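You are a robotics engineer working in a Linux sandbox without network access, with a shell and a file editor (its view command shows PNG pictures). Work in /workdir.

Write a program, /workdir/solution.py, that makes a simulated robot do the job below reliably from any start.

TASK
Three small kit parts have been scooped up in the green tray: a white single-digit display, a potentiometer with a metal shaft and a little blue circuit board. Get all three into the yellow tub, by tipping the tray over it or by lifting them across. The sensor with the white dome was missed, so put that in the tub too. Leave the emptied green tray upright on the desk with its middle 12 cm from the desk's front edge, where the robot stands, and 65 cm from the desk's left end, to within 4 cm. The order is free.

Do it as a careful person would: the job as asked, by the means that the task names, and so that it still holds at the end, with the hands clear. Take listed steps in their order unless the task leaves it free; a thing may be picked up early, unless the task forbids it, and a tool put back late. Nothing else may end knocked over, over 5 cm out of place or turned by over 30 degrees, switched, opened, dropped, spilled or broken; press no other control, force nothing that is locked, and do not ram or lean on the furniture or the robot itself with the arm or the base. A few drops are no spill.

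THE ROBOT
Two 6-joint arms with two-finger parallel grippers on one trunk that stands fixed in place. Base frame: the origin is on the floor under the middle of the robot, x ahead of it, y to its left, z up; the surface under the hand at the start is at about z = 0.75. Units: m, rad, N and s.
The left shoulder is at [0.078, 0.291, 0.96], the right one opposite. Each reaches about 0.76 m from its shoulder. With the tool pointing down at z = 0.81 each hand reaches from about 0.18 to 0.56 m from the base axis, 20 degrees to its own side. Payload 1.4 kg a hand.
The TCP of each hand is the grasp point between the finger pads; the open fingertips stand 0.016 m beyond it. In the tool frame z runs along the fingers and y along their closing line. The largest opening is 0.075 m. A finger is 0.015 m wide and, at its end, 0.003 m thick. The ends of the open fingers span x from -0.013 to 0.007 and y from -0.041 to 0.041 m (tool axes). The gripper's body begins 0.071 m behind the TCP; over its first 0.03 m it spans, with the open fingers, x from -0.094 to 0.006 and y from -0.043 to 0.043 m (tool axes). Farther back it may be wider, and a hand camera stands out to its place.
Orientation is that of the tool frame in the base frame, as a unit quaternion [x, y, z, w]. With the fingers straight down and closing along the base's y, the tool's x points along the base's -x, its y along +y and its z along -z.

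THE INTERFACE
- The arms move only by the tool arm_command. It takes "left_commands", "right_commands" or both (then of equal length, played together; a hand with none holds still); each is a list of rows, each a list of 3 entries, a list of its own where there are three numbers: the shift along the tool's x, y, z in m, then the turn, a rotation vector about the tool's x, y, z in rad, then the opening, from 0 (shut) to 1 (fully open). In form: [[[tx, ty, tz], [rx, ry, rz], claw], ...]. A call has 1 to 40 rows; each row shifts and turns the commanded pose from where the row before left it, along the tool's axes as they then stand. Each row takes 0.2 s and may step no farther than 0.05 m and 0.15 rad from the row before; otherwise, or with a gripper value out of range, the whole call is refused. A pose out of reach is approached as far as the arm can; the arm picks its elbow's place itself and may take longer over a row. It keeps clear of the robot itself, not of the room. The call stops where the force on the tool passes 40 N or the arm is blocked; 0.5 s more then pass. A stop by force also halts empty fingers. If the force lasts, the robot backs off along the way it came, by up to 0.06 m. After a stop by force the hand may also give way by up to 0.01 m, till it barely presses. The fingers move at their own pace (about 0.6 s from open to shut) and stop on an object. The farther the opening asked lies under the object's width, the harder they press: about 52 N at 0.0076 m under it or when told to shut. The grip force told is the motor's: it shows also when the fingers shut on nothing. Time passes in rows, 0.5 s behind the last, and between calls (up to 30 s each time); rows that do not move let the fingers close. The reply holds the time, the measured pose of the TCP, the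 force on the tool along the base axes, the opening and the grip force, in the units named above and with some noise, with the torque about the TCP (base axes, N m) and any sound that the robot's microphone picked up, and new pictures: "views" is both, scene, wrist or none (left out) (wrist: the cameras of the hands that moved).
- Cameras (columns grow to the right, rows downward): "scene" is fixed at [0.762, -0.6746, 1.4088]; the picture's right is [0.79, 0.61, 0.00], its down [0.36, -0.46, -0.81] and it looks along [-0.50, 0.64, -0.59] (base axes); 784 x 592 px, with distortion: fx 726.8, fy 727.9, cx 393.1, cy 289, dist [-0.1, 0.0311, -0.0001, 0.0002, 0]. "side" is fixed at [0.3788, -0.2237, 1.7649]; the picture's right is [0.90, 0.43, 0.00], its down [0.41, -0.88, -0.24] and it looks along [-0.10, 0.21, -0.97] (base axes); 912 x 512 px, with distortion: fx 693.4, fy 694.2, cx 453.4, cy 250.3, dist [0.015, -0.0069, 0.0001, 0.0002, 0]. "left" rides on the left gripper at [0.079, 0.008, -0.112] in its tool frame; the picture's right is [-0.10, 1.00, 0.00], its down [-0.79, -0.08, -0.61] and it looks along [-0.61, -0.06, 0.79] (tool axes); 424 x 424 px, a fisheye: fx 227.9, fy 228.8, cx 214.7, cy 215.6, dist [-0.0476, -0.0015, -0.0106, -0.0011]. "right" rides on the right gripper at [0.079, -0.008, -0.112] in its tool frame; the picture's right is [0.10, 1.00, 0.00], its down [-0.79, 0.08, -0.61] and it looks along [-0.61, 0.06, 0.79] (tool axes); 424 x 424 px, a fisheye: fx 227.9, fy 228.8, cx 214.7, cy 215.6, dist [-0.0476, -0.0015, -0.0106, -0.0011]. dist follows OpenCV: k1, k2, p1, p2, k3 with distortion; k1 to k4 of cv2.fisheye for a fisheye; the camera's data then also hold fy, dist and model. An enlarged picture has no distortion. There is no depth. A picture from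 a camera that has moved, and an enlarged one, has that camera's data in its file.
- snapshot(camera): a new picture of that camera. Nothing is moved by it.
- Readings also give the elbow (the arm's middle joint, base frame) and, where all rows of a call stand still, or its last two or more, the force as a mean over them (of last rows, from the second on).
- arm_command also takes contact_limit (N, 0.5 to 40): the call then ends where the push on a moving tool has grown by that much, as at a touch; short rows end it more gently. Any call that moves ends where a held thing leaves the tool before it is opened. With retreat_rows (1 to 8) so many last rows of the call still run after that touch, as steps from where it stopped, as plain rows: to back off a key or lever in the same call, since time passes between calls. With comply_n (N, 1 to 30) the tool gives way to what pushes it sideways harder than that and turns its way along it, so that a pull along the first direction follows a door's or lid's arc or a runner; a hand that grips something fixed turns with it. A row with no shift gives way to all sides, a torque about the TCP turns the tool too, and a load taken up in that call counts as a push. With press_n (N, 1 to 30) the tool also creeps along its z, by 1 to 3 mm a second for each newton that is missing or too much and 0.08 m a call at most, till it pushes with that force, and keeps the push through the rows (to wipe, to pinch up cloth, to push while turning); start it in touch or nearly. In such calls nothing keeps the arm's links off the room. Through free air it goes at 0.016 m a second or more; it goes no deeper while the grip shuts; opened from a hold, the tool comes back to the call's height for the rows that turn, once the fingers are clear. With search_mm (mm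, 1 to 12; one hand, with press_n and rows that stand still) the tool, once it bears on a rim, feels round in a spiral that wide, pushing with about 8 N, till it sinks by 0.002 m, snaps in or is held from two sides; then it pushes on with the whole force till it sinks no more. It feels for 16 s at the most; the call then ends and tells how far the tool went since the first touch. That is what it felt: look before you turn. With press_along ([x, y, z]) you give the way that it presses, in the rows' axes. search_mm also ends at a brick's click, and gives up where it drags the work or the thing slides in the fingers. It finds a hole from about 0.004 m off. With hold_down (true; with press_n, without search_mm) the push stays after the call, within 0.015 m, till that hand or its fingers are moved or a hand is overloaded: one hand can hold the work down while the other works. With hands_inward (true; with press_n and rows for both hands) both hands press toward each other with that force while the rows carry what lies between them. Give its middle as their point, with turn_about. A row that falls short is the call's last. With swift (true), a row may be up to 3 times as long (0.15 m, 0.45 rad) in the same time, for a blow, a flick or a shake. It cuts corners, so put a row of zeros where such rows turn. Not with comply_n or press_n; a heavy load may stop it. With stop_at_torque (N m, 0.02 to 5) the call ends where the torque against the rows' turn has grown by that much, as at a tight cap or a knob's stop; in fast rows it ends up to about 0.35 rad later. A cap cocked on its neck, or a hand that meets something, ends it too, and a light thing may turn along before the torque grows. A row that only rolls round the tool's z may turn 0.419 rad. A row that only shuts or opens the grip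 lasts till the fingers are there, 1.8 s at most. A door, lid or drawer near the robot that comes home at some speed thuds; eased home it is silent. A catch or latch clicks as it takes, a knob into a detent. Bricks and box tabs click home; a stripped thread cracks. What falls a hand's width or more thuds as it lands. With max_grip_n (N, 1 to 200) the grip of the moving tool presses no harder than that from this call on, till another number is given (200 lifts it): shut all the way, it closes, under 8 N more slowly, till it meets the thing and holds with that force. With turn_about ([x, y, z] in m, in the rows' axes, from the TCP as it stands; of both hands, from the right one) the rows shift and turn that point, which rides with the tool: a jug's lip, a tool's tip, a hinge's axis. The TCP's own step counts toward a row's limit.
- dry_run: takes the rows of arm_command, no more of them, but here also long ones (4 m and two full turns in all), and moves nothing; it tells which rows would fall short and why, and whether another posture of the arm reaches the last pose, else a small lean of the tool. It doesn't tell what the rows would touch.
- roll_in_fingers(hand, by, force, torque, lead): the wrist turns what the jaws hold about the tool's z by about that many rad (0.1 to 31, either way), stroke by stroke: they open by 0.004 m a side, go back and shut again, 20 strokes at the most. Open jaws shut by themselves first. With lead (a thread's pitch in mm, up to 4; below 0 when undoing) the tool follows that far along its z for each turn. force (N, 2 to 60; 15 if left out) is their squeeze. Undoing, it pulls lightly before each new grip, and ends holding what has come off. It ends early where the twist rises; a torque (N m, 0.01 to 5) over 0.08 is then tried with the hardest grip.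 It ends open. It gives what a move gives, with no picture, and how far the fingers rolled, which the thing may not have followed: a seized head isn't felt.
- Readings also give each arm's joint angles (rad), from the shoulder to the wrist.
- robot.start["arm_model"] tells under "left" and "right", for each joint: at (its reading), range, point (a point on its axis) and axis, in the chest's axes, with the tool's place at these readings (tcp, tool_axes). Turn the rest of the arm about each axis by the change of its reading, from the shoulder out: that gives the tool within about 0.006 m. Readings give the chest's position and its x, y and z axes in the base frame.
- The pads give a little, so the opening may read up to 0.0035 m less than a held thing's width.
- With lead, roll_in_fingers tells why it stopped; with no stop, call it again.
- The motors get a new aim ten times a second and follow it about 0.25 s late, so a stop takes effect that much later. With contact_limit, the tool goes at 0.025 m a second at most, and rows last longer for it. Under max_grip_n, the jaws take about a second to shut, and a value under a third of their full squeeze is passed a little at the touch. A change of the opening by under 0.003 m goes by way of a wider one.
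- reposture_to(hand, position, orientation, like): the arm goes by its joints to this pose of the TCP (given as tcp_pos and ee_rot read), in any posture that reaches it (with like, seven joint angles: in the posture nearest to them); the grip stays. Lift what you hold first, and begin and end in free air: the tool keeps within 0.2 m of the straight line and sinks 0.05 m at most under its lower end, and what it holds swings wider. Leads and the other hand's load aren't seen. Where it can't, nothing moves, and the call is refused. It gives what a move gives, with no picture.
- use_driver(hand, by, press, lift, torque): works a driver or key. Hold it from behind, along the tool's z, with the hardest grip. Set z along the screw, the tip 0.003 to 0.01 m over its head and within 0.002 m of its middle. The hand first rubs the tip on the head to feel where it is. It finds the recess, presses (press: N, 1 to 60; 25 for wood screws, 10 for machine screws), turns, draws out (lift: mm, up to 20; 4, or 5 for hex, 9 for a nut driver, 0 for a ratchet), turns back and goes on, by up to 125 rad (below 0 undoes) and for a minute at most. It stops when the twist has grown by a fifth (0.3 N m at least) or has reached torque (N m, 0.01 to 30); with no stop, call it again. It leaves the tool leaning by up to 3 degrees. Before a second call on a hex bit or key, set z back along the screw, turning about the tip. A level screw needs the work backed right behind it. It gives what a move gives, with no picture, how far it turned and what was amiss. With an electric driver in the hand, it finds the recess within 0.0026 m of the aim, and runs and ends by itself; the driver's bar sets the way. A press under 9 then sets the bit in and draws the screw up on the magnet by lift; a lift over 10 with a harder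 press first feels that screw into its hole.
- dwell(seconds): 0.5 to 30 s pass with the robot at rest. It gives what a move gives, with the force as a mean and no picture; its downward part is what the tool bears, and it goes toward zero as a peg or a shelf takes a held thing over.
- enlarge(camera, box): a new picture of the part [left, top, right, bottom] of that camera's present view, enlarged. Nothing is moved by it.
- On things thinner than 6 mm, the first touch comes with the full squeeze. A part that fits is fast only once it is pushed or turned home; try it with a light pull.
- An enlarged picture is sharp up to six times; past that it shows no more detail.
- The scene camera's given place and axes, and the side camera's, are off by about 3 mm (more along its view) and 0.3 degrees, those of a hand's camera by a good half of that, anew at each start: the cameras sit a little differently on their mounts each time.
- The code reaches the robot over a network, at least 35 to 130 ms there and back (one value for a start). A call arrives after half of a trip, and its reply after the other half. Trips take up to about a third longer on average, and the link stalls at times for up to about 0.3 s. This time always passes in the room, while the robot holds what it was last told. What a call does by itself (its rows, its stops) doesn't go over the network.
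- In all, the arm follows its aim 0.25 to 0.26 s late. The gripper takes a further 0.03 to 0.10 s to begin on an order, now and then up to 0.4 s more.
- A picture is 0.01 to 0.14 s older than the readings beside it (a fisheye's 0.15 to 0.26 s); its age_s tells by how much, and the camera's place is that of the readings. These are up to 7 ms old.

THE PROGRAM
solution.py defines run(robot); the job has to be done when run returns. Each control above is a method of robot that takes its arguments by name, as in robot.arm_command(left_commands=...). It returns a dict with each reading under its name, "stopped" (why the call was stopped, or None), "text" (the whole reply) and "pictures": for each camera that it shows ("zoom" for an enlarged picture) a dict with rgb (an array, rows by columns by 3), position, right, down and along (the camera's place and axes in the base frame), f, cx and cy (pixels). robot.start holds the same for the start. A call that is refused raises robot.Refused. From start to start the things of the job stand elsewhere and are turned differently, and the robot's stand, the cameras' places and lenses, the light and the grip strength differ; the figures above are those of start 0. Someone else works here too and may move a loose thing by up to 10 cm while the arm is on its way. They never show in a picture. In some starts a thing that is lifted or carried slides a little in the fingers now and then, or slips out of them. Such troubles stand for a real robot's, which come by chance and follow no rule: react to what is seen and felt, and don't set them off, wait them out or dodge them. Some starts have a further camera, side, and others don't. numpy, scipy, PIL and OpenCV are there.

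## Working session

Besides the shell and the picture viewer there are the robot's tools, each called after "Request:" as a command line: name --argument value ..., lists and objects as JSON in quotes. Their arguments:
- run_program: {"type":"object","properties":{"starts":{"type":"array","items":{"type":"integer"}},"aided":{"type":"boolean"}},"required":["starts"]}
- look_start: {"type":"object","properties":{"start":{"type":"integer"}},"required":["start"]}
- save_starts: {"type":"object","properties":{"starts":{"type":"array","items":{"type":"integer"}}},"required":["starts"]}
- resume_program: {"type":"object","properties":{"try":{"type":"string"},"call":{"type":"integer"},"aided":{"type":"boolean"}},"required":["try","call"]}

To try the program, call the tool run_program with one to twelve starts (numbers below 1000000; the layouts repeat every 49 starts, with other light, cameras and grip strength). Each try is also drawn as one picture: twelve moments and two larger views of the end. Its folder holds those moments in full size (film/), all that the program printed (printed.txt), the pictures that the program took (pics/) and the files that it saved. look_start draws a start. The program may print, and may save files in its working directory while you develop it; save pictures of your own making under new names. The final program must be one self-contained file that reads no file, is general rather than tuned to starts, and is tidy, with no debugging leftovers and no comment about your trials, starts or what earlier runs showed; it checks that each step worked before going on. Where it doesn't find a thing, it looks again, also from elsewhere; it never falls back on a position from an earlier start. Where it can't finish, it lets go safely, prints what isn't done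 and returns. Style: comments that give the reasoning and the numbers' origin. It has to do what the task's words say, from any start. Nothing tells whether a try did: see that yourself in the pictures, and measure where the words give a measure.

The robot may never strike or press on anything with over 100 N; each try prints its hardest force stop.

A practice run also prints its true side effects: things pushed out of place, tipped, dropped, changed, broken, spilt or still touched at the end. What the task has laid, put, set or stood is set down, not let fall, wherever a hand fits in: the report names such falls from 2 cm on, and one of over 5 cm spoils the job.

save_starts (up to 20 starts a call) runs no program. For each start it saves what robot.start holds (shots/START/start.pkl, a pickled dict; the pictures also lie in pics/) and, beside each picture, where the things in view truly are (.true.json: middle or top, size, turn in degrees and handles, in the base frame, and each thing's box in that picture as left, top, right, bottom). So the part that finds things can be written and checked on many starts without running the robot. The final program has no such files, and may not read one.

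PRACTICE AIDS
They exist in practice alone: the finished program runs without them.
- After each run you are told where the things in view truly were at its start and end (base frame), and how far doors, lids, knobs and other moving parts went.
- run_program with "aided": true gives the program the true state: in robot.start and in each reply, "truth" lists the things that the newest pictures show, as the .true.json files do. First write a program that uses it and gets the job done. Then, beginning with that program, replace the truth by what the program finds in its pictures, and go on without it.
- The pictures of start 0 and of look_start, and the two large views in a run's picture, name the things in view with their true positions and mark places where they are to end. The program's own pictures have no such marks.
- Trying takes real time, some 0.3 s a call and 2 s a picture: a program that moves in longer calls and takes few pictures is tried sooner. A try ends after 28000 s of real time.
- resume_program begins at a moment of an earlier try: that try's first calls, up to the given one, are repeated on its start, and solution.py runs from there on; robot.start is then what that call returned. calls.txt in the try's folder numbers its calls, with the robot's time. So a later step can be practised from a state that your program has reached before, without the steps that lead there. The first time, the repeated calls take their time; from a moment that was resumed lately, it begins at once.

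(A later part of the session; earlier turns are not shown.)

View /tmp/a.png

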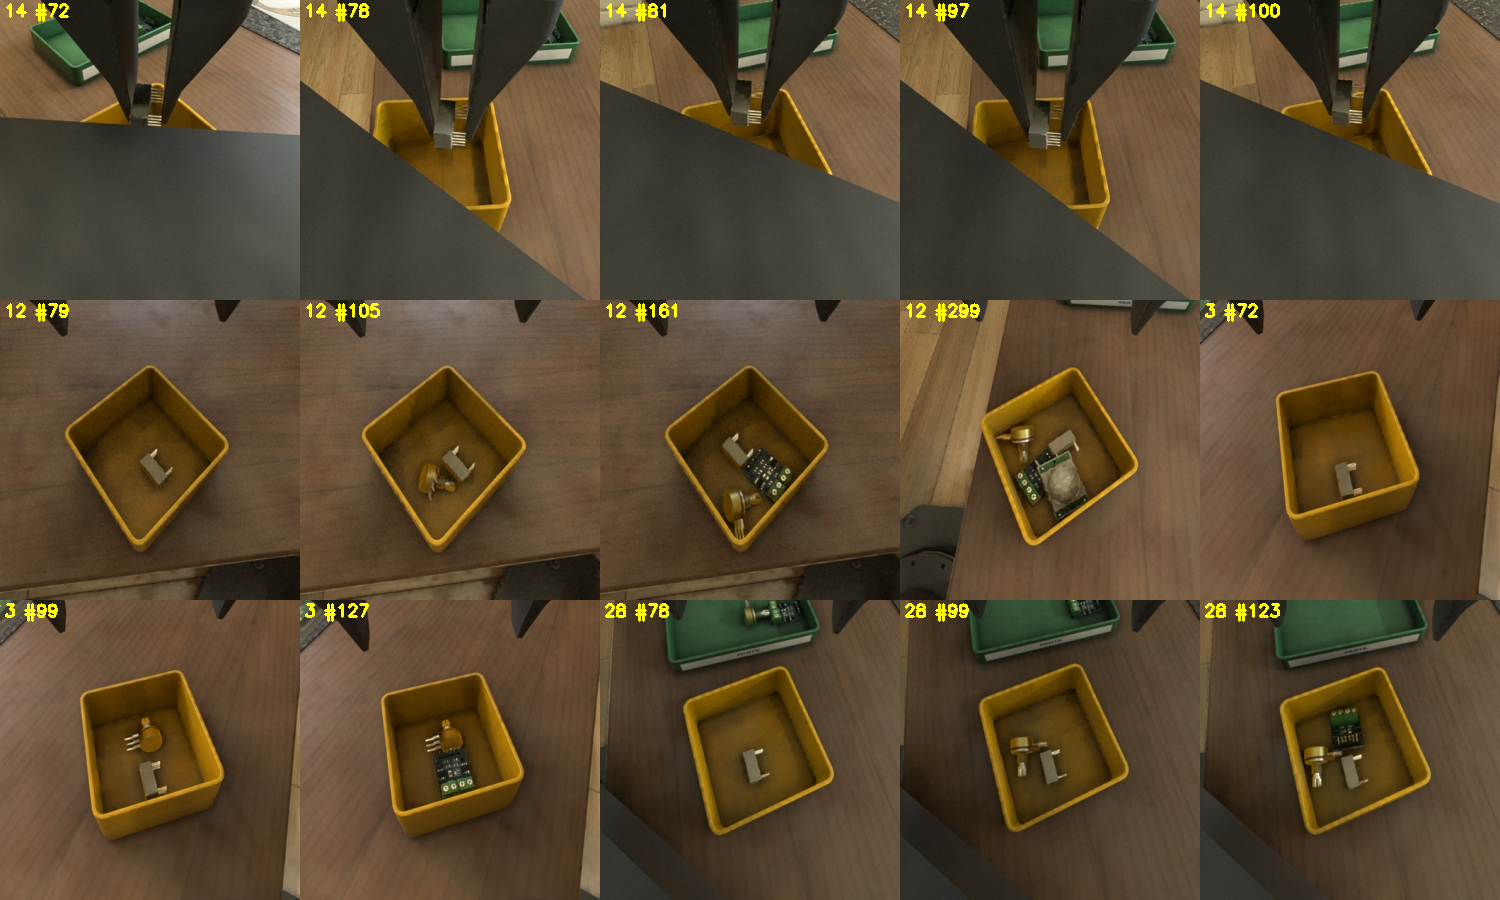

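```bash
cd /workdir; ls; ls src dev; wc -l src/*.py; cat src/a_geom.py src/b_arm.py
```

```text
dev
pics
runs
shots
solution.py
src
start0
dev:
__pycache__
arm0.py
c_bins_old.py
c_sensor_old.py
cal.pkl
cam.py
data.py
f_job_old.py
goal.py
kin.py
lst.py
mont.py
mv.py
oracle.py
p1.py
p2.py
proto.py
res.py
sens.py
sh.py
spy.py
t1.py
t10.py
t11.py
t12.py
t13.py
t14.py
t15.py
t16.py
t17.py
t2.py
t20.py
t21.py
t22.py
t23.py
t24.py
t25.py
t26.py
t27.py
t28.py
t29.py
t3.py
t30.py
t31.py
t32.py
t33.py
t34.py
t35.py
t36.py
t4.py
t40.py
t41.py
t42.py
t43.py
t44.py
t45.py
t46.py
t47.py
t48.py
t5.py
t6.py
t7.py
t8.py
t9.py
watch.py
zm.py

src:
__pycache__
a_geom.py
b_arm.py
c_bins.py
c_desk.py
c_sensor.py
d_plan.py
f_job.py
  219 src/a_geom.py
  314 src/b_arm.py
  148 src/c_bins.py
  194 src/c_desk.py
  157 src/c_sensor.py
  236 src/d_plan.py
  542 src/f_job.py
 1810 total
from collections import Counter, namedtuple
from contextlib import suppress
from copy import copy
from functools import cached_property, partial

import cv2
import numpy as np
from scipy import ndimage
from scipy.optimize import least_squares
from scipy.spatial import cKDTree
from scipy.spatial.transform import Rotation

DESK = 0.75
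UP = np.array([0.0, 0.0, 1.0])


# ---------------------------------------------------------------- geometry

def rot(vector):
    """Rotation matrix (or a stack of them) from a rotation vector."""
    return Rotation.from_rotvec(vector).as_matrix()


def rotvec(matrix):
    return Rotation.from_matrix(matrix).as_rotvec()


def heading(angle):
    """Level unit vector (or a stack of them) at this angle from the base's x."""
    return np.stack([np.cos(angle), np.sin(angle), np.zeros_like(angle)], -1)


def wrap(angle, period=2 * np.pi):
    return (angle + period / 2) % period - period / 2


def dot(a, b):
    return np.sum(a * b, -1)


def unit(vectors):
    return vectors / (np.linalg.norm(vectors, axis=-1, keepdims=True) + 1e-12)


def degrees(first, last, step):
    return np.radians(np.arange(first, last + 0.01, step))


def climb(score, start, spread, rounds=5, count=300):
    """The best place for a score that has no usable slope: sample round the start, then
    ever more closely round the best tenth. `spread` has one direction in each row."""
    random = np.random.default_rng(0)
    middle, scatter = np.asarray(start, float), spread.T @ spread
    for _ in range(rounds):
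        trials = np.vstack([middle, random.multivariate_normal(middle, scatter, count)])
        values = score(trials)
        best = trials[np.argsort(-values)[:count // 10]]
        middle, scatter = best[:count // 30].mean(0), np.cov(best.T) + 0.05 * scatter
    return best[0], values.max()


def grid(*axes):
    """All combinations of the given values, one flat array for each axis."""
    return [values.ravel() for values in np.meshgrid(*axes, indexing='ij')]


def tool_axes(yaw, tilt=0.0, roll=0.0):
    """The tool pointing down, leant by `tilt` so that its tips point toward the
    heading `yaw`, then rolled about its fingers. With no roll the closing line is
    level and the camera trails behind the heading."""
    angles = np.stack(np.broadcast_arrays(yaw, np.pi - np.asarray(tilt), roll), -1)
    return Rotation.from_euler('ZYZ', angles).as_matrix()


class View:
    """A picture together with the model of the camera that took it."""

    def __init__(self, picture):
        self.rgb = picture['rgb']
        self.position = np.array(picture['position'], float)
        u, _, vt = np.linalg.svd([picture['right'], picture['down'], picture['along']])
        self.axes = u @ vt
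        self.focal = np.array([picture['f'], picture.get('fy', picture['f'])])
        self.centre = np.array([picture['cx'], picture['cy']])
        self.fisheye = picture.get('model') == 'fisheye'
        k = list(picture.get('dist', np.zeros(5)))
        # The tangential terms (0.0002 at most) move no pixel by more than 0.2.
        radial = k[:4] if self.fisheye else [k[0], k[1], k[4]]
        self.lens = np.poly1d(radial[::-1] + [1.0])
        self.size = np.array(self.rgb.shape[1::-1])
        self.hand = np.zeros(self.rgb.shape[:2], np.float32)

    def project(self, points):
        """Pixels of base-frame points; far outside the picture for unseen ones."""
        local = (np.asarray(points) - self.position) @ self.axes.T
        sideways = np.hypot(local[..., 0], local[..., 1]) + 1e-12
        angle = np.arctan2(sideways, local[..., 2])
        radius = angle if self.fisheye else np.tan(np.minimum(angle, 1.4))
        scale = radius * self.lens(radius ** 2) / sideways
        pixels = self.centre + self.focal * local[..., :2] * scale[..., None]
        # The fisheye's image circle ends near 1.03 rad from its axis.
        return np.where((angle < (1.03 if self.fisheye else 1.4))[..., None], pixels, -1e4)

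    def rays(self, pixels):
        flat = (np.asarray(pixels, float) - self.centre) / self.focal
        bent = np.linalg.norm(flat, axis=-1, keepdims=True) + 1e-12
        radius = bent
        for _ in range(8):
            radius = bent / self.lens(radius ** 2)
        angle = radius if self.fisheye else np.arctan(radius)
        return np.concatenate([flat / bent * np.sin(angle), np.cos(angle)], -1) @ self.axes

    def on_plane(self, pixels, z):
        """Where the pixels' rays meet the level plane at height z."""
        rays = self.rays(pixels)
        return self.position + rays * (z - self.position[2]) / np.minimum(rays[..., 2:], -0.02)

    def shows(self, points):
        """Whether points are in the picture and not behind the camera's own hand."""
        return self.sample(self.hand, points, outside=1.0) < 0.1

    def sample(self, image, points, outside=0.0):
        """Values of an image of this view's size where the points appear in it."""
        pixels = self.project(points)
        return ndimage.map_coordinates(image, [pixels[..., 1], pixels[..., 0]], np.float32,
                                       order=1, cval=outside)

    def box_around(self, point, radius):
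        """The part of the picture that holds a ball of this radius."""
        ball = point + radius * np.vstack([self.axes, -self.axes])
        pixels = self.project(ball[self.project(ball)[:, 0] > -1e3])
        if len(pixels) < 3:
            return None
        low = np.clip(pixels.min(0), 0, self.size).astype(int)
        high = np.clip(pixels.max(0), 0, self.size).astype(int)
        return [*low.tolist(), *high.tolist()] if min(high - low) >= 12 else None

    def move(self, turn, shift, pivot):
        """Turn the camera about a pivot and shift it, to correct its given place."""
        self.position = pivot + turn @ (self.position - pivot) + shift
        self.axes = self.axes @ turn.T

    @cached_property
    def colours(self):
        return Colours(self.rgb)


def take_picture(robot, camera, box=None):
    if box:
        return View(robot.enlarge(camera=camera, box=box)['pictures']['zoom'])
    return View(robot.snapshot(camera=camera)['pictures'][camera])


class Colours:
    """A picture's colours as logarithmic ratios, which shade leaves almost alone."""

    def __init__(self, rgb):
        # The small offset keeps the grain of black pixels from counting as colour.
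        self.rgb = cv2.GaussianBlur(rgb, (0, 0), 0.8).astype(np.float32) + 2
        red, green, blue = np.moveaxis(self.rgb, -1, 0)
        self.light = self.rgb.max(-1)
        self.shade = np.log(self.rgb.mean(-1) + 6)
        self.red, self.blue = np.log(red / green), np.log(blue / green)
        # (red, blue) is near (-0.3, -0.4) on the tray, (0.4, -1 or less) on the tub,
        # (0.3, -0.4) on wood and (0.05, -0.1) on grey things, each give or take 0.1.
        # The limits lie between these.
        lit = self.light > 14
        self.green = lit & (self.red < -0.12) & (self.blue < -0.18)
        self.yellow = lit & (self.red > 0.15) & (self.blue < -0.72)
        self.wood = lit & (self.red > 0.17) & (self.blue < -0.2) & ~self.yellow
        self.grey = (abs(self.red - 0.04) < 0.12) & (abs(self.blue + 0.08) < 0.2)


class Chart:
    """A level grid of square cells on which pictures are laid out as a plan."""

    def __init__(self, middle, half, cell):
        self.cell = cell
        self.corner = np.asarray(middle)[:2] - half
        counts = np.round(2 * np.broadcast_to(half, 2) / cell).astype(int) + 1
        self.xy = self.corner + cell * np.moveaxis(np.indices(counts), 0, -1)

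    def at(self, z):
        return np.concatenate([self.xy, np.full_like(self.xy[..., :1], z)], -1)

    def index(self, points):
        return (np.asarray(points)[..., :2] - self.corner) / self.cell

    def read(self, plan, points, outside=0.0):
        return ndimage.map_coordinates(plan, np.moveaxis(self.index(points), -1, 0), np.float32,
                                       order=1, cval=outside)

    def disc(self, radius):
        size = 2 * int(round(radius / self.cell)) + 1
        return cv2.getStructuringElement(cv2.MORPH_ELLIPSE, (size, size))

    def grow(self, mask, radius):
        """A mask widened by `radius`, or narrowed if that is negative."""
        change = cv2.dilate if radius > 0 else cv2.erode
        return change(mask.astype(np.uint8), self.disc(abs(radius))) > 0

    def depth(self, mask):
        """How far each cell lies within the mask."""
        return self.cell * cv2.distanceTransform(mask.astype(np.uint8), cv2.DIST_L2, 5)

    def peaks(self, plan, apart, count):
        """The highest local maxima, as (value, place)."""
        top = (plan == cv2.dilate(plan, self.disc(apart))) & (plan > 0)
        found = []
        for value, place in sorted(zip(plan[top], self.xy[top]), key=lambda peak: -peak[0]):
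            if all(np.linalg.norm(place - other) > apart for _, other in found):
                found.append((value, place))
            if len(found) == count:
                break
        return found


# All of the desk that either hand can reach, with a margin.
WORKSPACE = Chart((0.48, -0.05), np.array([0.40, 0.75]), 0.003)
from a_geom import *


# ---------------------------------------------------------------- arms

# A finger's outline, measured from pictures of it: along the tool's z, where its slanted
# edge lies in x and how thick it is. Its straight edge runs along x = 0.006.
STATIONS = [-0.060, -0.050, -0.035, 0.0, 0.0145]
SLANTED_EDGE = [-0.095, -0.090, -0.055, -0.018, -0.006]
THICKNESS = [0.025, 0.021, 0.017, 0.006, 0.003]


class Trouble(Exception):
    """A step did not work; the job looks again and tries anew."""


class Chain:
    """One arm's kinematics in closed form, from the model that the robot gives.

    The joints are a swivel, three parallel ones (shoulder, elbow, wrist pitch), the
    wrist's yaw and the tool's roll; the third of the seven readings never changes.
    """

    JOINTS = [0, 1, 3, 4, 5, 6]

    def __init__(self, model, chest):
        self.at = np.array(model['at'])[self.JOINTS]
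        self.low, self.high = np.array(model['range'])[self.JOINTS].T
        self.points = np.array(model['point'])[self.JOINTS] + chest
        self.axes = np.array(model['axis'])[self.JOINTS]
        self.axes /= np.linalg.norm(self.axes, axis=1, keepdims=True)
        self.tcp = np.array(model['tcp']) + chest
        self.tool = Rotation.from_matrix(np.transpose(model['tool_axes'])).as_matrix()
        self.base, self.shoulder, elbow, pitch, yaw, roll = self.points
        along = self.tool[:, 2]
        wrist = roll + along * dot(yaw - roll, along)
        self.wrist_to_tcp = (self.tcp - wrist) @ self.tool
        self.upper, self.fore, self.neck = np.linalg.norm(
            [elbow - self.shoulder, pitch - elbow, wrist - pitch], axis=1)
        self.zero = self._angles(self.tcp, self.tool)
        side = np.cross(UP, heading(self.zero[0]))
        natural = [UP, side, side, side, np.cross(wrist - pitch, side), along]
        self.signs = np.sign(dot(self.axes, np.array(natural)))
        # Near a straight elbow the force reckoned from the motors is unsound and can stop
        # the arm in free air, so the elbow always keeps some bend.
        self.low[2] = self.at[2] - self.zero[2] + 0.20

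    def _angles(self, place, axes):
        wrist = place - axes @ self.wrist_to_tcp - self.base
        swivel = np.arctan2(wrist[..., 1], wrist[..., 0])
        outward, along = heading(swivel), axes[..., 2]
        side = np.cross(UP, outward)
        pitch = np.arctan2(dot(along, outward), along[..., 2]) % (2 * np.pi)
        neck = outward * np.sin(pitch)[..., None] + UP * np.cos(pitch)[..., None]
        joint, shoulder = wrist - self.neck * neck, self.shoulder - self.base
        out = dot(joint, outward) - np.hypot(*shoulder[:2])
        up = joint[..., 2] - shoulder[2]
        cosine = ((out ** 2 + up ** 2 - self.upper ** 2 - self.fore ** 2)
                  / (2 * self.upper * self.fore))
        bend = np.arccos(np.clip(cosine, -1, 1))
        lean = np.arctan2(out, up) - np.arctan2(self.fore * np.sin(bend),
                                                self.upper + self.fore * np.cos(bend))
        across = np.cross(side, neck)
        yaw = np.arcsin(np.clip(dot(along, side), -1, 1))
        roll = np.arctan2(dot(np.cross(across, axes[..., 0]), along), dot(across, axes[..., 0]))
        return np.stack([swivel, lean, bend, pitch - lean - bend, yaw, roll], -1)

    def inverse(self, place, axes):
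        """Joint angles for tool poses; a pose too far away gets a straight elbow."""
        middle = (self.low + self.high) / 2
        return middle + wrap(self.at + self.signs * (self._angles(place, axes) - self.zero) - middle)

    def forward(self, joints):
        place, axes = self.tcp, self.tool
        for index in reversed(range(6)):
            turn = rot(np.multiply.outer(joints[..., index] - self.at[index], self.axes[index]))
            place = self.points[index] + dot(turn, (place - self.points[index])[..., None, :])
            axes = turn @ axes
        return place, axes


class Arm:
    """Moves one hand in true coordinates, in spite of friction and of wrong readings."""

    FULL_OPENING = 0.075
    # Friction holds each joint this far (rad) behind its aim, as aims and readings show.
    FRICTION = np.array([0.003, 0.011, 0.005, 0.005, 0.0045, 0.0045])
    # The readings err by an offset in each joint and a shift of the whole arm. These are
    # the likely sizes, which make up the 2 to 6 degrees that a hand is said to be off.
    LIKELY_ERROR = np.r_[np.radians([1.2, 1.2, 1.2, 3.5, 3.5, 4.0]), 0.010, 0.010, 0.010]
    # A fingertip's outline as its camera sees it: tool axes, y from the face of the pad.
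    TIP_OUTLINE = np.array([(-19.1, 0, -1.4), (-5.6, 0, 14.2), (5.7, 0, 14.1),
                            (5.9, 2.4, 14.6), (4.6, 6.4, -1.4)]) / 1000

    def __init__(self, robot, side):
        self.robot, self.side = robot, side
        self.outward = 1 if side == 'left' else -1
        self.reading = robot.start
        self.chain = Chain(robot.start['arm_model'][side], robot.start['chest position'])
        self.error, self.sightings = np.zeros(9), []
        self.aim = self.joints
        self.bias, self.sense = np.zeros(6), np.zeros(6)
        self.opening = self.width
        self.eye = View(robot.start['pictures'][side])
        place, axes = self.read_pose
        self.eye.move(axes.T, -place, place)
        self.eye_error = np.zeros(3)

    @property
    def read_pose(self):
        return (np.array(self.reading[f'{self.side}_tcp_pos']),
                Rotation.from_quat(self.reading[f'{self.side}_ee_rot']).as_matrix())

    @property
    def joints(self):
        return np.array(self.reading[f'{self.side}_joint angles'])[Chain.JOINTS]

    @property
    def width(self):
        return self.reading[f'{self.side}_width']

    @property
    def pose(self):
        """Where the tool truly is, as far as the error has been learnt."""
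        place, axes = self.read_pose
        turn, shift = self._correction(self.joints, self.error)
        return place + shift, turn @ axes

    def bearing(self, point):
        return np.arctan2(point[1] - self.chain.base[1], point[0] - self.chain.base[0])

    def span(self, point):
        return np.linalg.norm((point - self.chain.base)[:2])

    def _correction(self, joints, error):
        (read_place, place), (read_axes, axes) = self.chain.forward(
            np.array([joints, joints + error[:6]]))
        return axes @ read_axes.T, place + error[6:] - read_place

    def learn(self, turn, shift, doubt):
        """Take in that the tool truly lies turned and shifted by this much from `pose`."""
        known_turn, known_shift = self._correction(self.joints, self.error)
        self.sightings.append((self.joints, turn @ known_turn, known_shift + shift, doubt))

        def misfit(error):
            parts = [error / self.LIKELY_ERROR]
            for joints, seen_turn, seen_shift, sigma in self.sightings:
                model_turn, model_shift = self._correction(joints, error)
                parts.append(np.r_[rotvec(model_turn @ seen_turn.T),
                                   model_shift - seen_shift] / sigma)
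            return np.concatenate(parts)

        self.error = least_squares(misfit, self.error, x_scale=self.LIKELY_ERROR, max_nfev=4).x

    def solve(self, place, axes, spare=0.09):
        """Joint readings for true poses, and whether each joint has `spare` rad left."""
        joints = self.chain.inverse(place - self.error[6:], axes) - self.error[:6]
        room = np.minimum(joints - self.chain.low, self.chain.high - joints).min(-1)
        return np.clip(joints, self.chain.low, self.chain.high), room > spare

    def poses(self, joints):
        place, axes = self.chain.forward(joints + self.error[:6])
        return place + self.error[6:], axes

    def _send(self, aims, **options):
        """Command these joint angles, one row each."""
        aims = np.clip(aims, self.chain.low + 0.01, self.chain.high - 0.01)
        for first in range(0, len(aims), 40):
            places, axes = self.chain.forward(np.vstack([self.aim, aims[first:first + 40]]))
            rows = [[((places[k + 1] - places[k]) @ axes[k]).tolist(),
                     rotvec(axes[k].T @ axes[k + 1]).tolist(),
                     min(self.opening / self.FULL_OPENING, 1.0)] for k in range(len(places) - 1)]
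            self.reading = self.robot.arm_command(**{f'{self.side}_commands': rows}, **options)
            self.aim = aims[first + len(rows) - 1]
            fell_short = any('out of reach' in key for key in self.reading)
            if self.reading['stopped'] or fell_short:
                # The robot has dropped the rest of its aim, so start afresh from the reading.
                self.aim, self.bias, self.sense = self.joints, np.zeros(6), np.zeros(6)
            if self.reading['stopped']:
                raise Trouble(f"the {self.side} arm was stopped: {self.reading['stopped']}")

    def follow(self, path, speed=0.18):
        """Go along a path of joint angles, gently at both ends, leading each joint by
        its friction. `speed` is the top speed in m/s; 1 rad of turning counts as 0.3 m."""
        places, axes = self.chain.forward(path)
        turns = np.linalg.norm(rotvec(np.swapaxes(axes[:-1], 1, 2) @ axes[1:]), axis=1)
        steps = np.maximum(np.linalg.norm(np.diff(places, axis=0), axis=1), 0.3 * turns)
        covered = np.r_[0, np.cumsum(steps + 1e-9)]
        marks = [0.0]
        while marks[-1] < covered[-1]:
            to_end = min(marks[-1], covered[-1] - marks[-1])
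            marks.append(marks[-1] + min(0.2 * speed, 0.003 + 0.6 * to_end))
        targets = np.stack([np.interp(marks, covered, column) for column in path.T], -1)
        aims = [self.aim]
        for change, target in zip(np.diff(targets, axis=0), targets[1:]):
            self.sense = np.clip(self.sense + change / 0.002, -1, 1)
            aims += self._steps(aims[-1], target + self.bias + self.sense * self.FRICTION)
        self._send(aims[1:])

    def _steps(self, first, last):
        """Rows from one aim to the next, within a row's limits of 0.05 m and 0.15 rad."""
        places, axes = self.chain.forward(np.array([first, last]))
        size = max(np.linalg.norm(places[1] - places[0]) / 0.045,
                   np.linalg.norm(rotvec(axes[0].T @ axes[1])) / 0.135)
        return list(np.linspace(first, last, int(size) + 2)[1:])

    def way(self, first, last):
        """Joint angles from one posture to another. The tool goes evenly in height, span
        and bearing, which keeps it off its own shoulder; where some of that is out of
        reach, the joints go evenly instead."""
        places, axes = self.poses(np.array([first, last]))
        swing = UP * (self.bearing(places[1]) - self.bearing(places[0]))
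        near, far = places[0] - self.chain.base, (places[1] - self.chain.base) @ rot(swing)
        turn = rotvec(axes[0].T @ rot(-swing) @ axes[1])
        length = max(np.linalg.norm(places[1] - places[0]), 0.3 * abs(last - first).max())
        shares = np.linspace(0, 1, int(length / 0.006) + 3)[:, None]
        swings = rot(shares * swing)
        path, reached = self.solve(self.chain.base + dot(swings, (near + shares * (far - near))[:, None]),
                                   swings @ axes[0] @ rot(shares * turn), spare=0.0)
        if reached[1:-1].all() and abs(np.diff(path, axis=0)).max() < 0.25:
            return path
        return first + shares * (last - first)

    def glide(self, place, axes, speed=0.06):
        self.follow(self.way(self.joints, self.solve(place, axes)[0]), speed)

    def settle(self, place, axes, within=0.0015, tries=4):
        """Work off what friction and sag have left; tells how far off the tool still is."""
        target = self.solve(place, axes)[0]
        for _ in range(tries):
            if np.linalg.norm(self.pose[0] - place) < within:
                break
            missing = target - self.joints
            # A joint that must turn back first has to cross its band of friction.
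            sense = np.where(abs(missing) > 0.0015, 0.7 * np.sign(missing), self.sense)
            sense = np.where(sense * self.sense > 0, self.sense, sense)
            self.bias = np.clip(self.bias + 0.7 * missing * (sense == self.sense), -0.03, 0.03)
            self.sense = sense
            self._send(self._steps(self.aim, target + self.bias + sense * self.FRICTION))
        return np.linalg.norm(self.pose[0] - place)

    def fingers(self, opening, **options):
        """Open or shut; five rows of 0.2 s cover the jaws' delay and their travel."""
        self.opening = opening
        # A thing that shifts between the closing jaws stops the call, but not the jaws.
        for _ in range(3):
            with suppress(Trouble):
                self._send([self.aim] * 5, **options)
                break
        return self.width

    def camera(self, place, axes):
        """The hand camera's model for a pose of the tool."""
        view = copy(self.eye)
        view.move(axes, place, np.zeros(3))
        return view

    def look(self, point=None, radius=None):
        """A picture from the hand: the whole view, or enlarged round a point."""
        # A picture is up to 0.26 s old, so the arm first rests for longer than that.
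        self.reading = self.robot.dwell(seconds=0.5)
        box = None if point is None else self.camera(*self.pose).box_around(point, radius)
        view = take_picture(self.robot, self.side, box)
        turn, shift = self._correction(self.joints, self.error)
        view.move(turn, shift + self.pose[1] @ self.eye_error, self.read_pose[0])
        view.hand = self._shadow(view)
        return view

    def _shadow(self, view):
        """The pixels in which the hand itself shows, with 2 mm to spare."""
        place, axes = self.pose
        rays = view.rays(np.moveaxis(np.indices(view.size[::-1] // 2)[::-1], 0, -1) * 2) @ axes
        eye = (view.position - place) @ axes
        hand = rays[..., 2] < 0.05
        for z in np.linspace(-0.1, 0.016, 40):
            x, y, _ = np.moveaxis(eye + rays * (z - eye[2]) / np.maximum(rays[..., 2:], 0.05), -1, 0)
            if z < STATIONS[0]:
                hand |= (x < 0.016) & (abs(y) < 0.055)
            else:
                hand |= ((x < 0.008) & (x > np.interp(z, STATIONS, SLANTED_EDGE) - 0.002)
                         & (abs(y) > self.width / 2 - 0.002)
                         & (abs(y) < self.width / 2 + np.interp(z, STATIONS, THICKNESS) + 0.002))
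        return cv2.resize(np.float32(hand), view.size)

    def check_eye(self):
        """The camera sits up to 5 mm off its given place on the hand. Where the open
        fingertips show in its picture tells by how much."""
        place, axes = self.pose
        view = self.look(place + 0.012 * axes[:, 2], 0.048)
        view.move(axes.T, -place, place)
        light = ndimage.gaussian_filter(np.log(view.rgb.mean(-1) + 8), 0.5)
        shares = np.linspace(0.04, 0.96, 12)[:, None, None]
        edges = np.diff(self.TIP_OUTLINE, axis=0)
        points = (self.TIP_OUTLINE[:-1] + shares * edges + [0, self.width / 2, 0]).reshape(-1, 3)
        points, edges = (np.vstack([one, one * [1, -1, 1]])
                         for one in (points, np.tile(edges, (len(shares), 1))))
        normals = np.cross(edges, points - view.position)
        normals /= np.linalg.norm(normals, axis=1, keepdims=True)
        # Along the line of sight a shift shows less, so the steps are longer that way.
        sight = points.mean(0) - view.position
        sight /= np.linalg.norm(sight)
        directions = np.array([np.cross([0, 1, 0], sight), [0, 1, 0], 2 * sight])
        shift = np.zeros(3)
        for step, count in ((0.0008, 7), (0.0002, 4)):
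            steps = step * np.arange(-count, count + 1)
            shifts = shift + np.stack(grid(steps, steps, steps[2:-2]), -1) @ directions
            inside, outside = (view.sample(light, points - shifts[:, None] + side * normals)
                               for side in (-0.0005, 0.0005))
            contrast = np.tanh(2 * abs(inside - outside)).mean(1)
            shift = shifts[contrast.argmax()]
        if contrast.max() > 0.45:
            self.eye_error = self.eye_error + shift
            self.eye.position = view.position + shift
        return contrast.max() > 0.45
```

```bash
cd /workdir; cat src/d_plan.py
```

```text
from b_arm import *
from c_desk import *
from c_sensor import *


# ---------------------------------------------------------------- keeping clear

PAD = np.array([-0.002, 0.0, 0.009])


def hand_shape(side):
    """Points on a shut hand in tool axes, each with the share of the half opening by which
    it moves along y and the room that it should have."""
    points = []
    for z in np.r_[0.0145:-0.026:-0.004, -0.030:-0.061:-0.0075]:
        edge, thickness = np.interp(z, STATIONS, SLANTED_EDGE), np.interp(z, STATIONS, THICKNESS)
        for x in np.linspace(edge, 0.006, int((0.006 - edge) / 0.009) + 2):
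            points += [(x, finger * y, z, finger) for finger in (1, -1) for y in (0, thickness)]
    # Nothing else may stand between the fingers either.
    points += [(x, 0, 0.0145, share) for x in (-0.005, 0.005) for share in np.linspace(-0.75, 0.75, 7)]
    x, y, z = grid(np.linspace(-0.094, 0.006, 8), np.linspace(-0.043, 0.043, 6), [-0.065, -0.1])
    points += list(zip(x, y, z, 0 * x))
    # The camera is a cube of 20 mm on a rod, 8 mm to the hand's own side.
    points += [(x, 0, -0.117, 0) for x in np.arange(0.02, 0.08, 0.01)]
    points += [(0.087 + 0.014 * np.cos(angle), 0.008 * side + y, -0.122 + 0.014 * np.sin(angle), 0)
               for angle in np.arange(8) * np.pi / 4 for y in (-0.01, 0.01)]
    points = np.array(points)
    # A wrong angle counts for more the farther a point is from the fingertips.
    room = np.interp(np.linalg.norm(points[:, :3] - PAD, axis=1), [0.0, 0.06], [0.004, 0.007])
    return points[:, :3], points[:, 3], room


HANDS = {'left': hand_shape(1), 'right': hand_shape(-1)}


def tips_below(axes, opening):
    """How far the lowest corner of the fingertips lies under the TCP."""
    up = axes[..., 2, :]
    return (0.006 * abs(up[..., 0]) + (opening / 2 + 0.003) * abs(up[..., 1])
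            - 0.0145 * up[..., 2])


def crowding(arm, obstacles, places, axes, openings, load=None):
    """For each pose, how much room (m) the hand and its load lack."""
    shape, shares, room = HANDS[arm.side]
    shape = np.tile(shape, (len(places), 1, 1))
    shape[..., 1] += np.multiply.outer(np.broadcast_to(openings, len(places)) / 2, shares)
    if load is not None:
        shape = np.concatenate([shape, np.tile(load, (len(places), 1, 1))], 1)
        room = np.r_[room, np.full(len(load), 0.006)]
    points = places[:, None] + shape @ np.swapaxes(axes, 1, 2)
    gap = np.minimum(robot_distance(points) + 0.003, points[..., 2] - DESK + 0.002)
    low = points[..., 2] < DESK + TUB.height + 0.015
    for obstacle in obstacles:
        gap[low] = np.minimum(gap[low], obstacle.distance(points[low]))
    lack = np.maximum(room - gap, 0)
    # The sum tells a wall that cuts through the hand from one that only grazes it.
    return lack.max(1) + 0.03 * lack.sum(1)


def cheapest(costs, usable, extra):
    """The usable candidate with the least sum of its cost and a dearer `extra` cost,
    as (index, sum). Candidates that cannot win any more are not worked out."""
    order = np.flatnonzero(usable)[np.argsort(costs[usable])]
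    best, least = None, np.inf
    for first in range(0, min(len(order), 6000), 150):
        batch = order[first:first + 150]
        if costs[batch[0]] >= least:
            break
        totals = costs[batch] + extra(batch)
        if totals.min() < least:
            best, least = batch[totals.argmin()], totals.min()
    return best, least


def travel(arm, obstacles, place, axes, load=None, speed=0.18, lifts=(0, 0.03, 0.06, 0.1, 0.16)):
    """Go to a pose by the lowest way that has room."""
    start = arm.poses(arm.joints)
    best, least = None, np.inf
    for lift in lifts:
        height = min(start[0][2], place[2]) + lift
        stops = [arm.joints]
        stops += [arm.solve(np.r_[at[:2], height], turned)[0]
                  for at, turned in (start, (place, axes)) if at[2] < height]
        stops.append(arm.solve(place, axes)[0])
        path = np.vstack([arm.way(first, last) for first, last in zip(stops, stops[1:])])
        lack = crowding(arm, obstacles, *arm.poses(path), max(arm.width, arm.opening), load)
        excess = lack.max() - max(lack[0], lack[-1])
        if excess < least:
            best, least = path, excess
        if excess < 0.0005:
            break
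    if least > 0.012:
        raise Trouble(f'the {arm.side} hand has no clear way')
    arm.follow(best, speed)
    if np.linalg.norm(arm.pose[0] - place) > 0.03:
        raise Trouble(f'the {arm.side} hand did not get where it was sent')


# ---------------------------------------------------------------- choosing poses

# Costs have no unit: 1 is a slight drawback, such as a millimetre of missing room.
Plan = namedtuple('Plan', 'cost place axes opening')
NO_PLAN = Plan(np.inf, None, None, None)
HOVER = 0.04
# A load is carried this far over the desk: 3 cm clear of the tub, the highest thing near.
CARRY = TUB.height + 0.03


def plan_look(arm, obstacles, point, distance):
    """A pose from which the camera looks steeply down on a point, past the fingers."""
    yaw, tilt, aside, ahead = grid(degrees(-90, 90, 10), degrees(0, 72, 3),
                                   [0.04, 0.02, 0.0, -0.02], distance + np.array([0, 0.03, 0.07]))
    axes = tool_axes(arm.bearing(point) + yaw, tilt)
    target = np.stack([aside, 0 * aside, ahead], -1)
    places = point - dot(axes, target[:, None])
    sight = dot(axes, (target - arm.eye.position)[:, None])
    slant = np.arccos(-sight[:, 2] / np.linalg.norm(sight, axis=1))
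    costs = 10 * slant + 8 * abs(yaw) + 50 * (0.04 - aside) + 20 * (ahead - distance)
    usable = arm.solve(places, axes)[1] & (places[:, 2] > DESK + 0.075)
    best, cost = cheapest(costs, usable, lambda k: 1000 * crowding(
        arm, obstacles, places[k] - 0.015 * UP, axes[k], arm.FULL_OPENING))
    return NO_PLAN if best is None else Plan(cost, places[best], axes[best], arm.FULL_OPENING)


def plan_lookout(arm, front, points):
    """A high pose over the desk's front edge from which the camera sees two points."""
    bearing, span, height, turn, tilt = grid(degrees(-30, 80, 10), np.linspace(0.2, 0.55, 8),
                                             np.linspace(1.05, 1.2, 4), degrees(-45, 45, 15),
                                             degrees(-20, 20, 10))
    axes = tool_axes(front.inward + turn, tilt)
    places = arm.chain.base * [1, 1, 0] + span[:, None] * heading(bearing) + height[:, None] * UP
    sights = (points - places[:, None]) @ axes - arm.eye.position
    ahead, aside, down = np.moveaxis(sights * [-1, 1, 1], -1, 0)
    behind_fingers = (ahead > 0.45 * down) & (abs(aside) < 0.4 * down)
    near_border = np.maximum(np.arccos(unit(sights) @ arm.eye.axes[2]) - 0.8, 0)
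    # High up and as far from one point as from the other, a wrong place matters least.
    costs = (10 * abs(np.diff(np.log(dot(sights, sights)))[:, 0]) - 10 * height + abs(tilt) + abs(turn)
             + 10 * abs((places - front.point) @ heading(front.inward) - 0.15)
             + (5 * behind_fingers + 30 * near_border).sum(1))
    best = np.where(arm.solve(places, axes, spare=0.2)[1], costs, np.inf).argmin()
    # Shut, the fingers hide the least.
    return Plan(costs[best], places[best], axes[best], 0.004)


def plan_grasp(arm, obstacles, thing, shun=(), like=None):
    """A pinch across a small thing: if possible not along a closing line in `shun`, and
    with the tool's axes much `like` the given ones."""
    middle = thing.core
    yaw, tilt, roll = grid(degrees(-105, 105, 7.5), np.r_[degrees(0, 42, 3), degrees(44, 64, 1)],
                           degrees(-40, 40, 5))
    axes = tool_axes(arm.bearing(middle) + yaw, tilt, roll)
    near = arm.solve(middle - axes @ (PAD + [0, 0, 0.008]), axes)[1]
    # The play on either side covers the errors of sight and of aim.
    pose, ahead, play = grid(np.flatnonzero(near), np.linspace(-0.004, 0.006, 6), [0.007, 0.005])
    low, high = (edge((thing.cloud - middle) @ axes[..., 1].T, 0)[pose] for edge in (np.min, np.max))
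    yaw, tilt, axes = yaw[pose], tilt[pose], axes[pose]
    closing, width = axes[..., 1], high - low
    openings = np.minimum(width + 2 * play, arm.FULL_OPENING)
    forward = unit(np.cross(closing, UP))
    upward = np.cross(forward, closing)
    places = middle + closing * (low + high)[:, None] / 2 + forward * ahead[:, None] - axes @ PAD
    sunk = thing.floor + 0.002 + tips_below(axes, openings) - places[:, 2]
    places += upward * (sunk / upward[:, 2])[:, None]
    # Pads that do not reach some way past the thing's middle squeeze it out.
    x, _, z = np.einsum('ni,nij->jn', middle - places, axes)
    cover = np.min([STATIONS[-1] - z, 0.006 - x, 0.75 * (x - np.interp(z, STATIONS, SLANTED_EDGE))], 0)
    slope = np.degrees(abs(np.arcsin(closing[:, 2])))
    # The narrowest way across meets flat sides; a level closing line lifts squarely; and
    # at 15 degrees of lean the wedge of the fingers stands nearly upright.
    costs = (400 * (width - width[slope < 3].min(initial=1)) + 0.2 * slope
             + 1e6 * np.maximum(0.0055 - cover, 0) ** 2 + 1000 * (0.007 - play)
             + 3 * abs(tilt - np.radians(15)) + 0.7 * abs(yaw))
    for failed in shun:
        costs += 3 * (abs(closing @ failed) > np.cos(np.radians(12)))
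    if like is not None:
        costs += 15 * np.linalg.norm(axes - like, axis=(1, 2))
    best, cost = cheapest(costs, arm.solve(places, axes, spare=0.04)[1], lambda k: 1000 * crowding(
        arm, obstacles, places[k], axes[k], openings[k]))
    return NO_PLAN if best is None else Plan(cost, places[best], axes[best], openings[best])


def plan_release(arm, obstacles, tub, load, opening, gap, taken=()):
    """A pose that holds the load (points in tool axes) `gap` over the tub's floor."""
    yaw, tilt, along, across = grid(degrees(-90, 90, 7.5), degrees(-15, 50, 5),
                                    np.linspace(-0.015, 0.015, 7), [-0.005, 0.0, 0.005])
    yaw = yaw + arm.bearing(tub.middle)
    axes = tool_axes(yaw, tilt)
    spots = tub.middle + heading(yaw) * along[:, None] + axes[..., 1] * across[:, None]
    places = spots - axes @ load.mean(0)
    below = np.maximum(-(axes[:, 2] @ load.T).min(1), tips_below(axes, opening))
    places[:, 2] = DESK + WALL + gap + below
    costs = 3 * abs(tilt - np.radians(15)) + 0.7 * abs(yaw - arm.bearing(tub.middle))
    for spot in taken:
        costs += 100 * np.maximum(0.025 - np.linalg.norm(spots - spot, axis=1), 0)
    usable = arm.solve(places, axes)[1] & arm.solve(places + (CARRY - gap) * UP, axes)[1]
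    # The fingers are made wider than they are, to centre them between the walls.
    best, cost = cheapest(costs, usable, lambda k: 1000 * crowding(
        arm, obstacles, places[k], axes[k], opening + 0.004, load))
    return NO_PLAN if best is None else Plan(cost, places[best], axes[best], opening)


def plan_shift(arm, obstacles, contents, tray, goal):
    """Where to pinch a wall of the tray and where to set it down, as two plans."""
    opening = 0.020
    wall, slide, flip, tilt, turn, goal_x, goal_y = grid(
        np.arange(4), [-0.025, 0.0, 0.025], [0, np.pi], degrees(0, 54, 3), degrees(-30, 30, 15),
        [-0.012, 0.0, 0.012], [-0.012, 0.0, 0.012])
    normal = tray.yaw + wall * np.pi / 2
    yaw = normal + np.pi / 2 + flip
    grips = (heading(normal) * (tray.half[wall % 2] - WALL / 2)[:, None]
             + heading(normal + np.pi / 2) * slide[:, None])
    axes, end_axes = tool_axes(yaw, tilt), tool_axes(yaw + turn, tilt)
    places = tray.middle + grips - axes @ PAD
    # The tips go 15 mm down the 22 mm of the wall's inside.
    places[:, 2] = tray.middle[2] - 0.015 + tips_below(axes, opening)
    goals = np.stack([goal[0] + goal_x, goal[1] + goal_y, 0 * turn + tray.middle[2]], -1)
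    ends = goals + dot(rot(turn[:, None] * UP), (places - tray.middle)[:, None])
    costs = (3 * abs(tilt - np.radians(15)) + 4 * abs(turn) + 60 * abs(slide) + (wall % 2 == 0)
             + 150 * np.hypot(goal_x, goal_y) + 0.7 * abs(wrap(yaw - arm.bearing(tray.middle))))
    usable = np.all([arm.solve(at + lift * UP, turned)[1] for lift in (0, HOVER)
                     for at, turned in ((places, axes), (ends, end_axes))], 0)
    rim = tray.rim()[0] - tray.middle

    def lack(k):
        outline = goals[k, None] + rim @ np.swapaxes(rot(turn[k, None] * UP), 1, 2) - 0.015 * UP
        gap = np.min([obstacle.distance(outline).min(1) for obstacle in obstacles], 0)
        return (1000 * crowding(arm, obstacles + contents, places[k], axes[k], opening)
                + 1000 * crowding(arm, obstacles, ends[k], end_axes[k], opening)
                + 300 * np.maximum(0.02 - gap, 0))

    best, cost = cheapest(costs, usable, lack)
    if best is None:
        return NO_PLAN, NO_PLAN
    return (Plan(cost, places[best], axes[best], opening),
            Plan(cost, ends[best], end_axes[best], opening))
```

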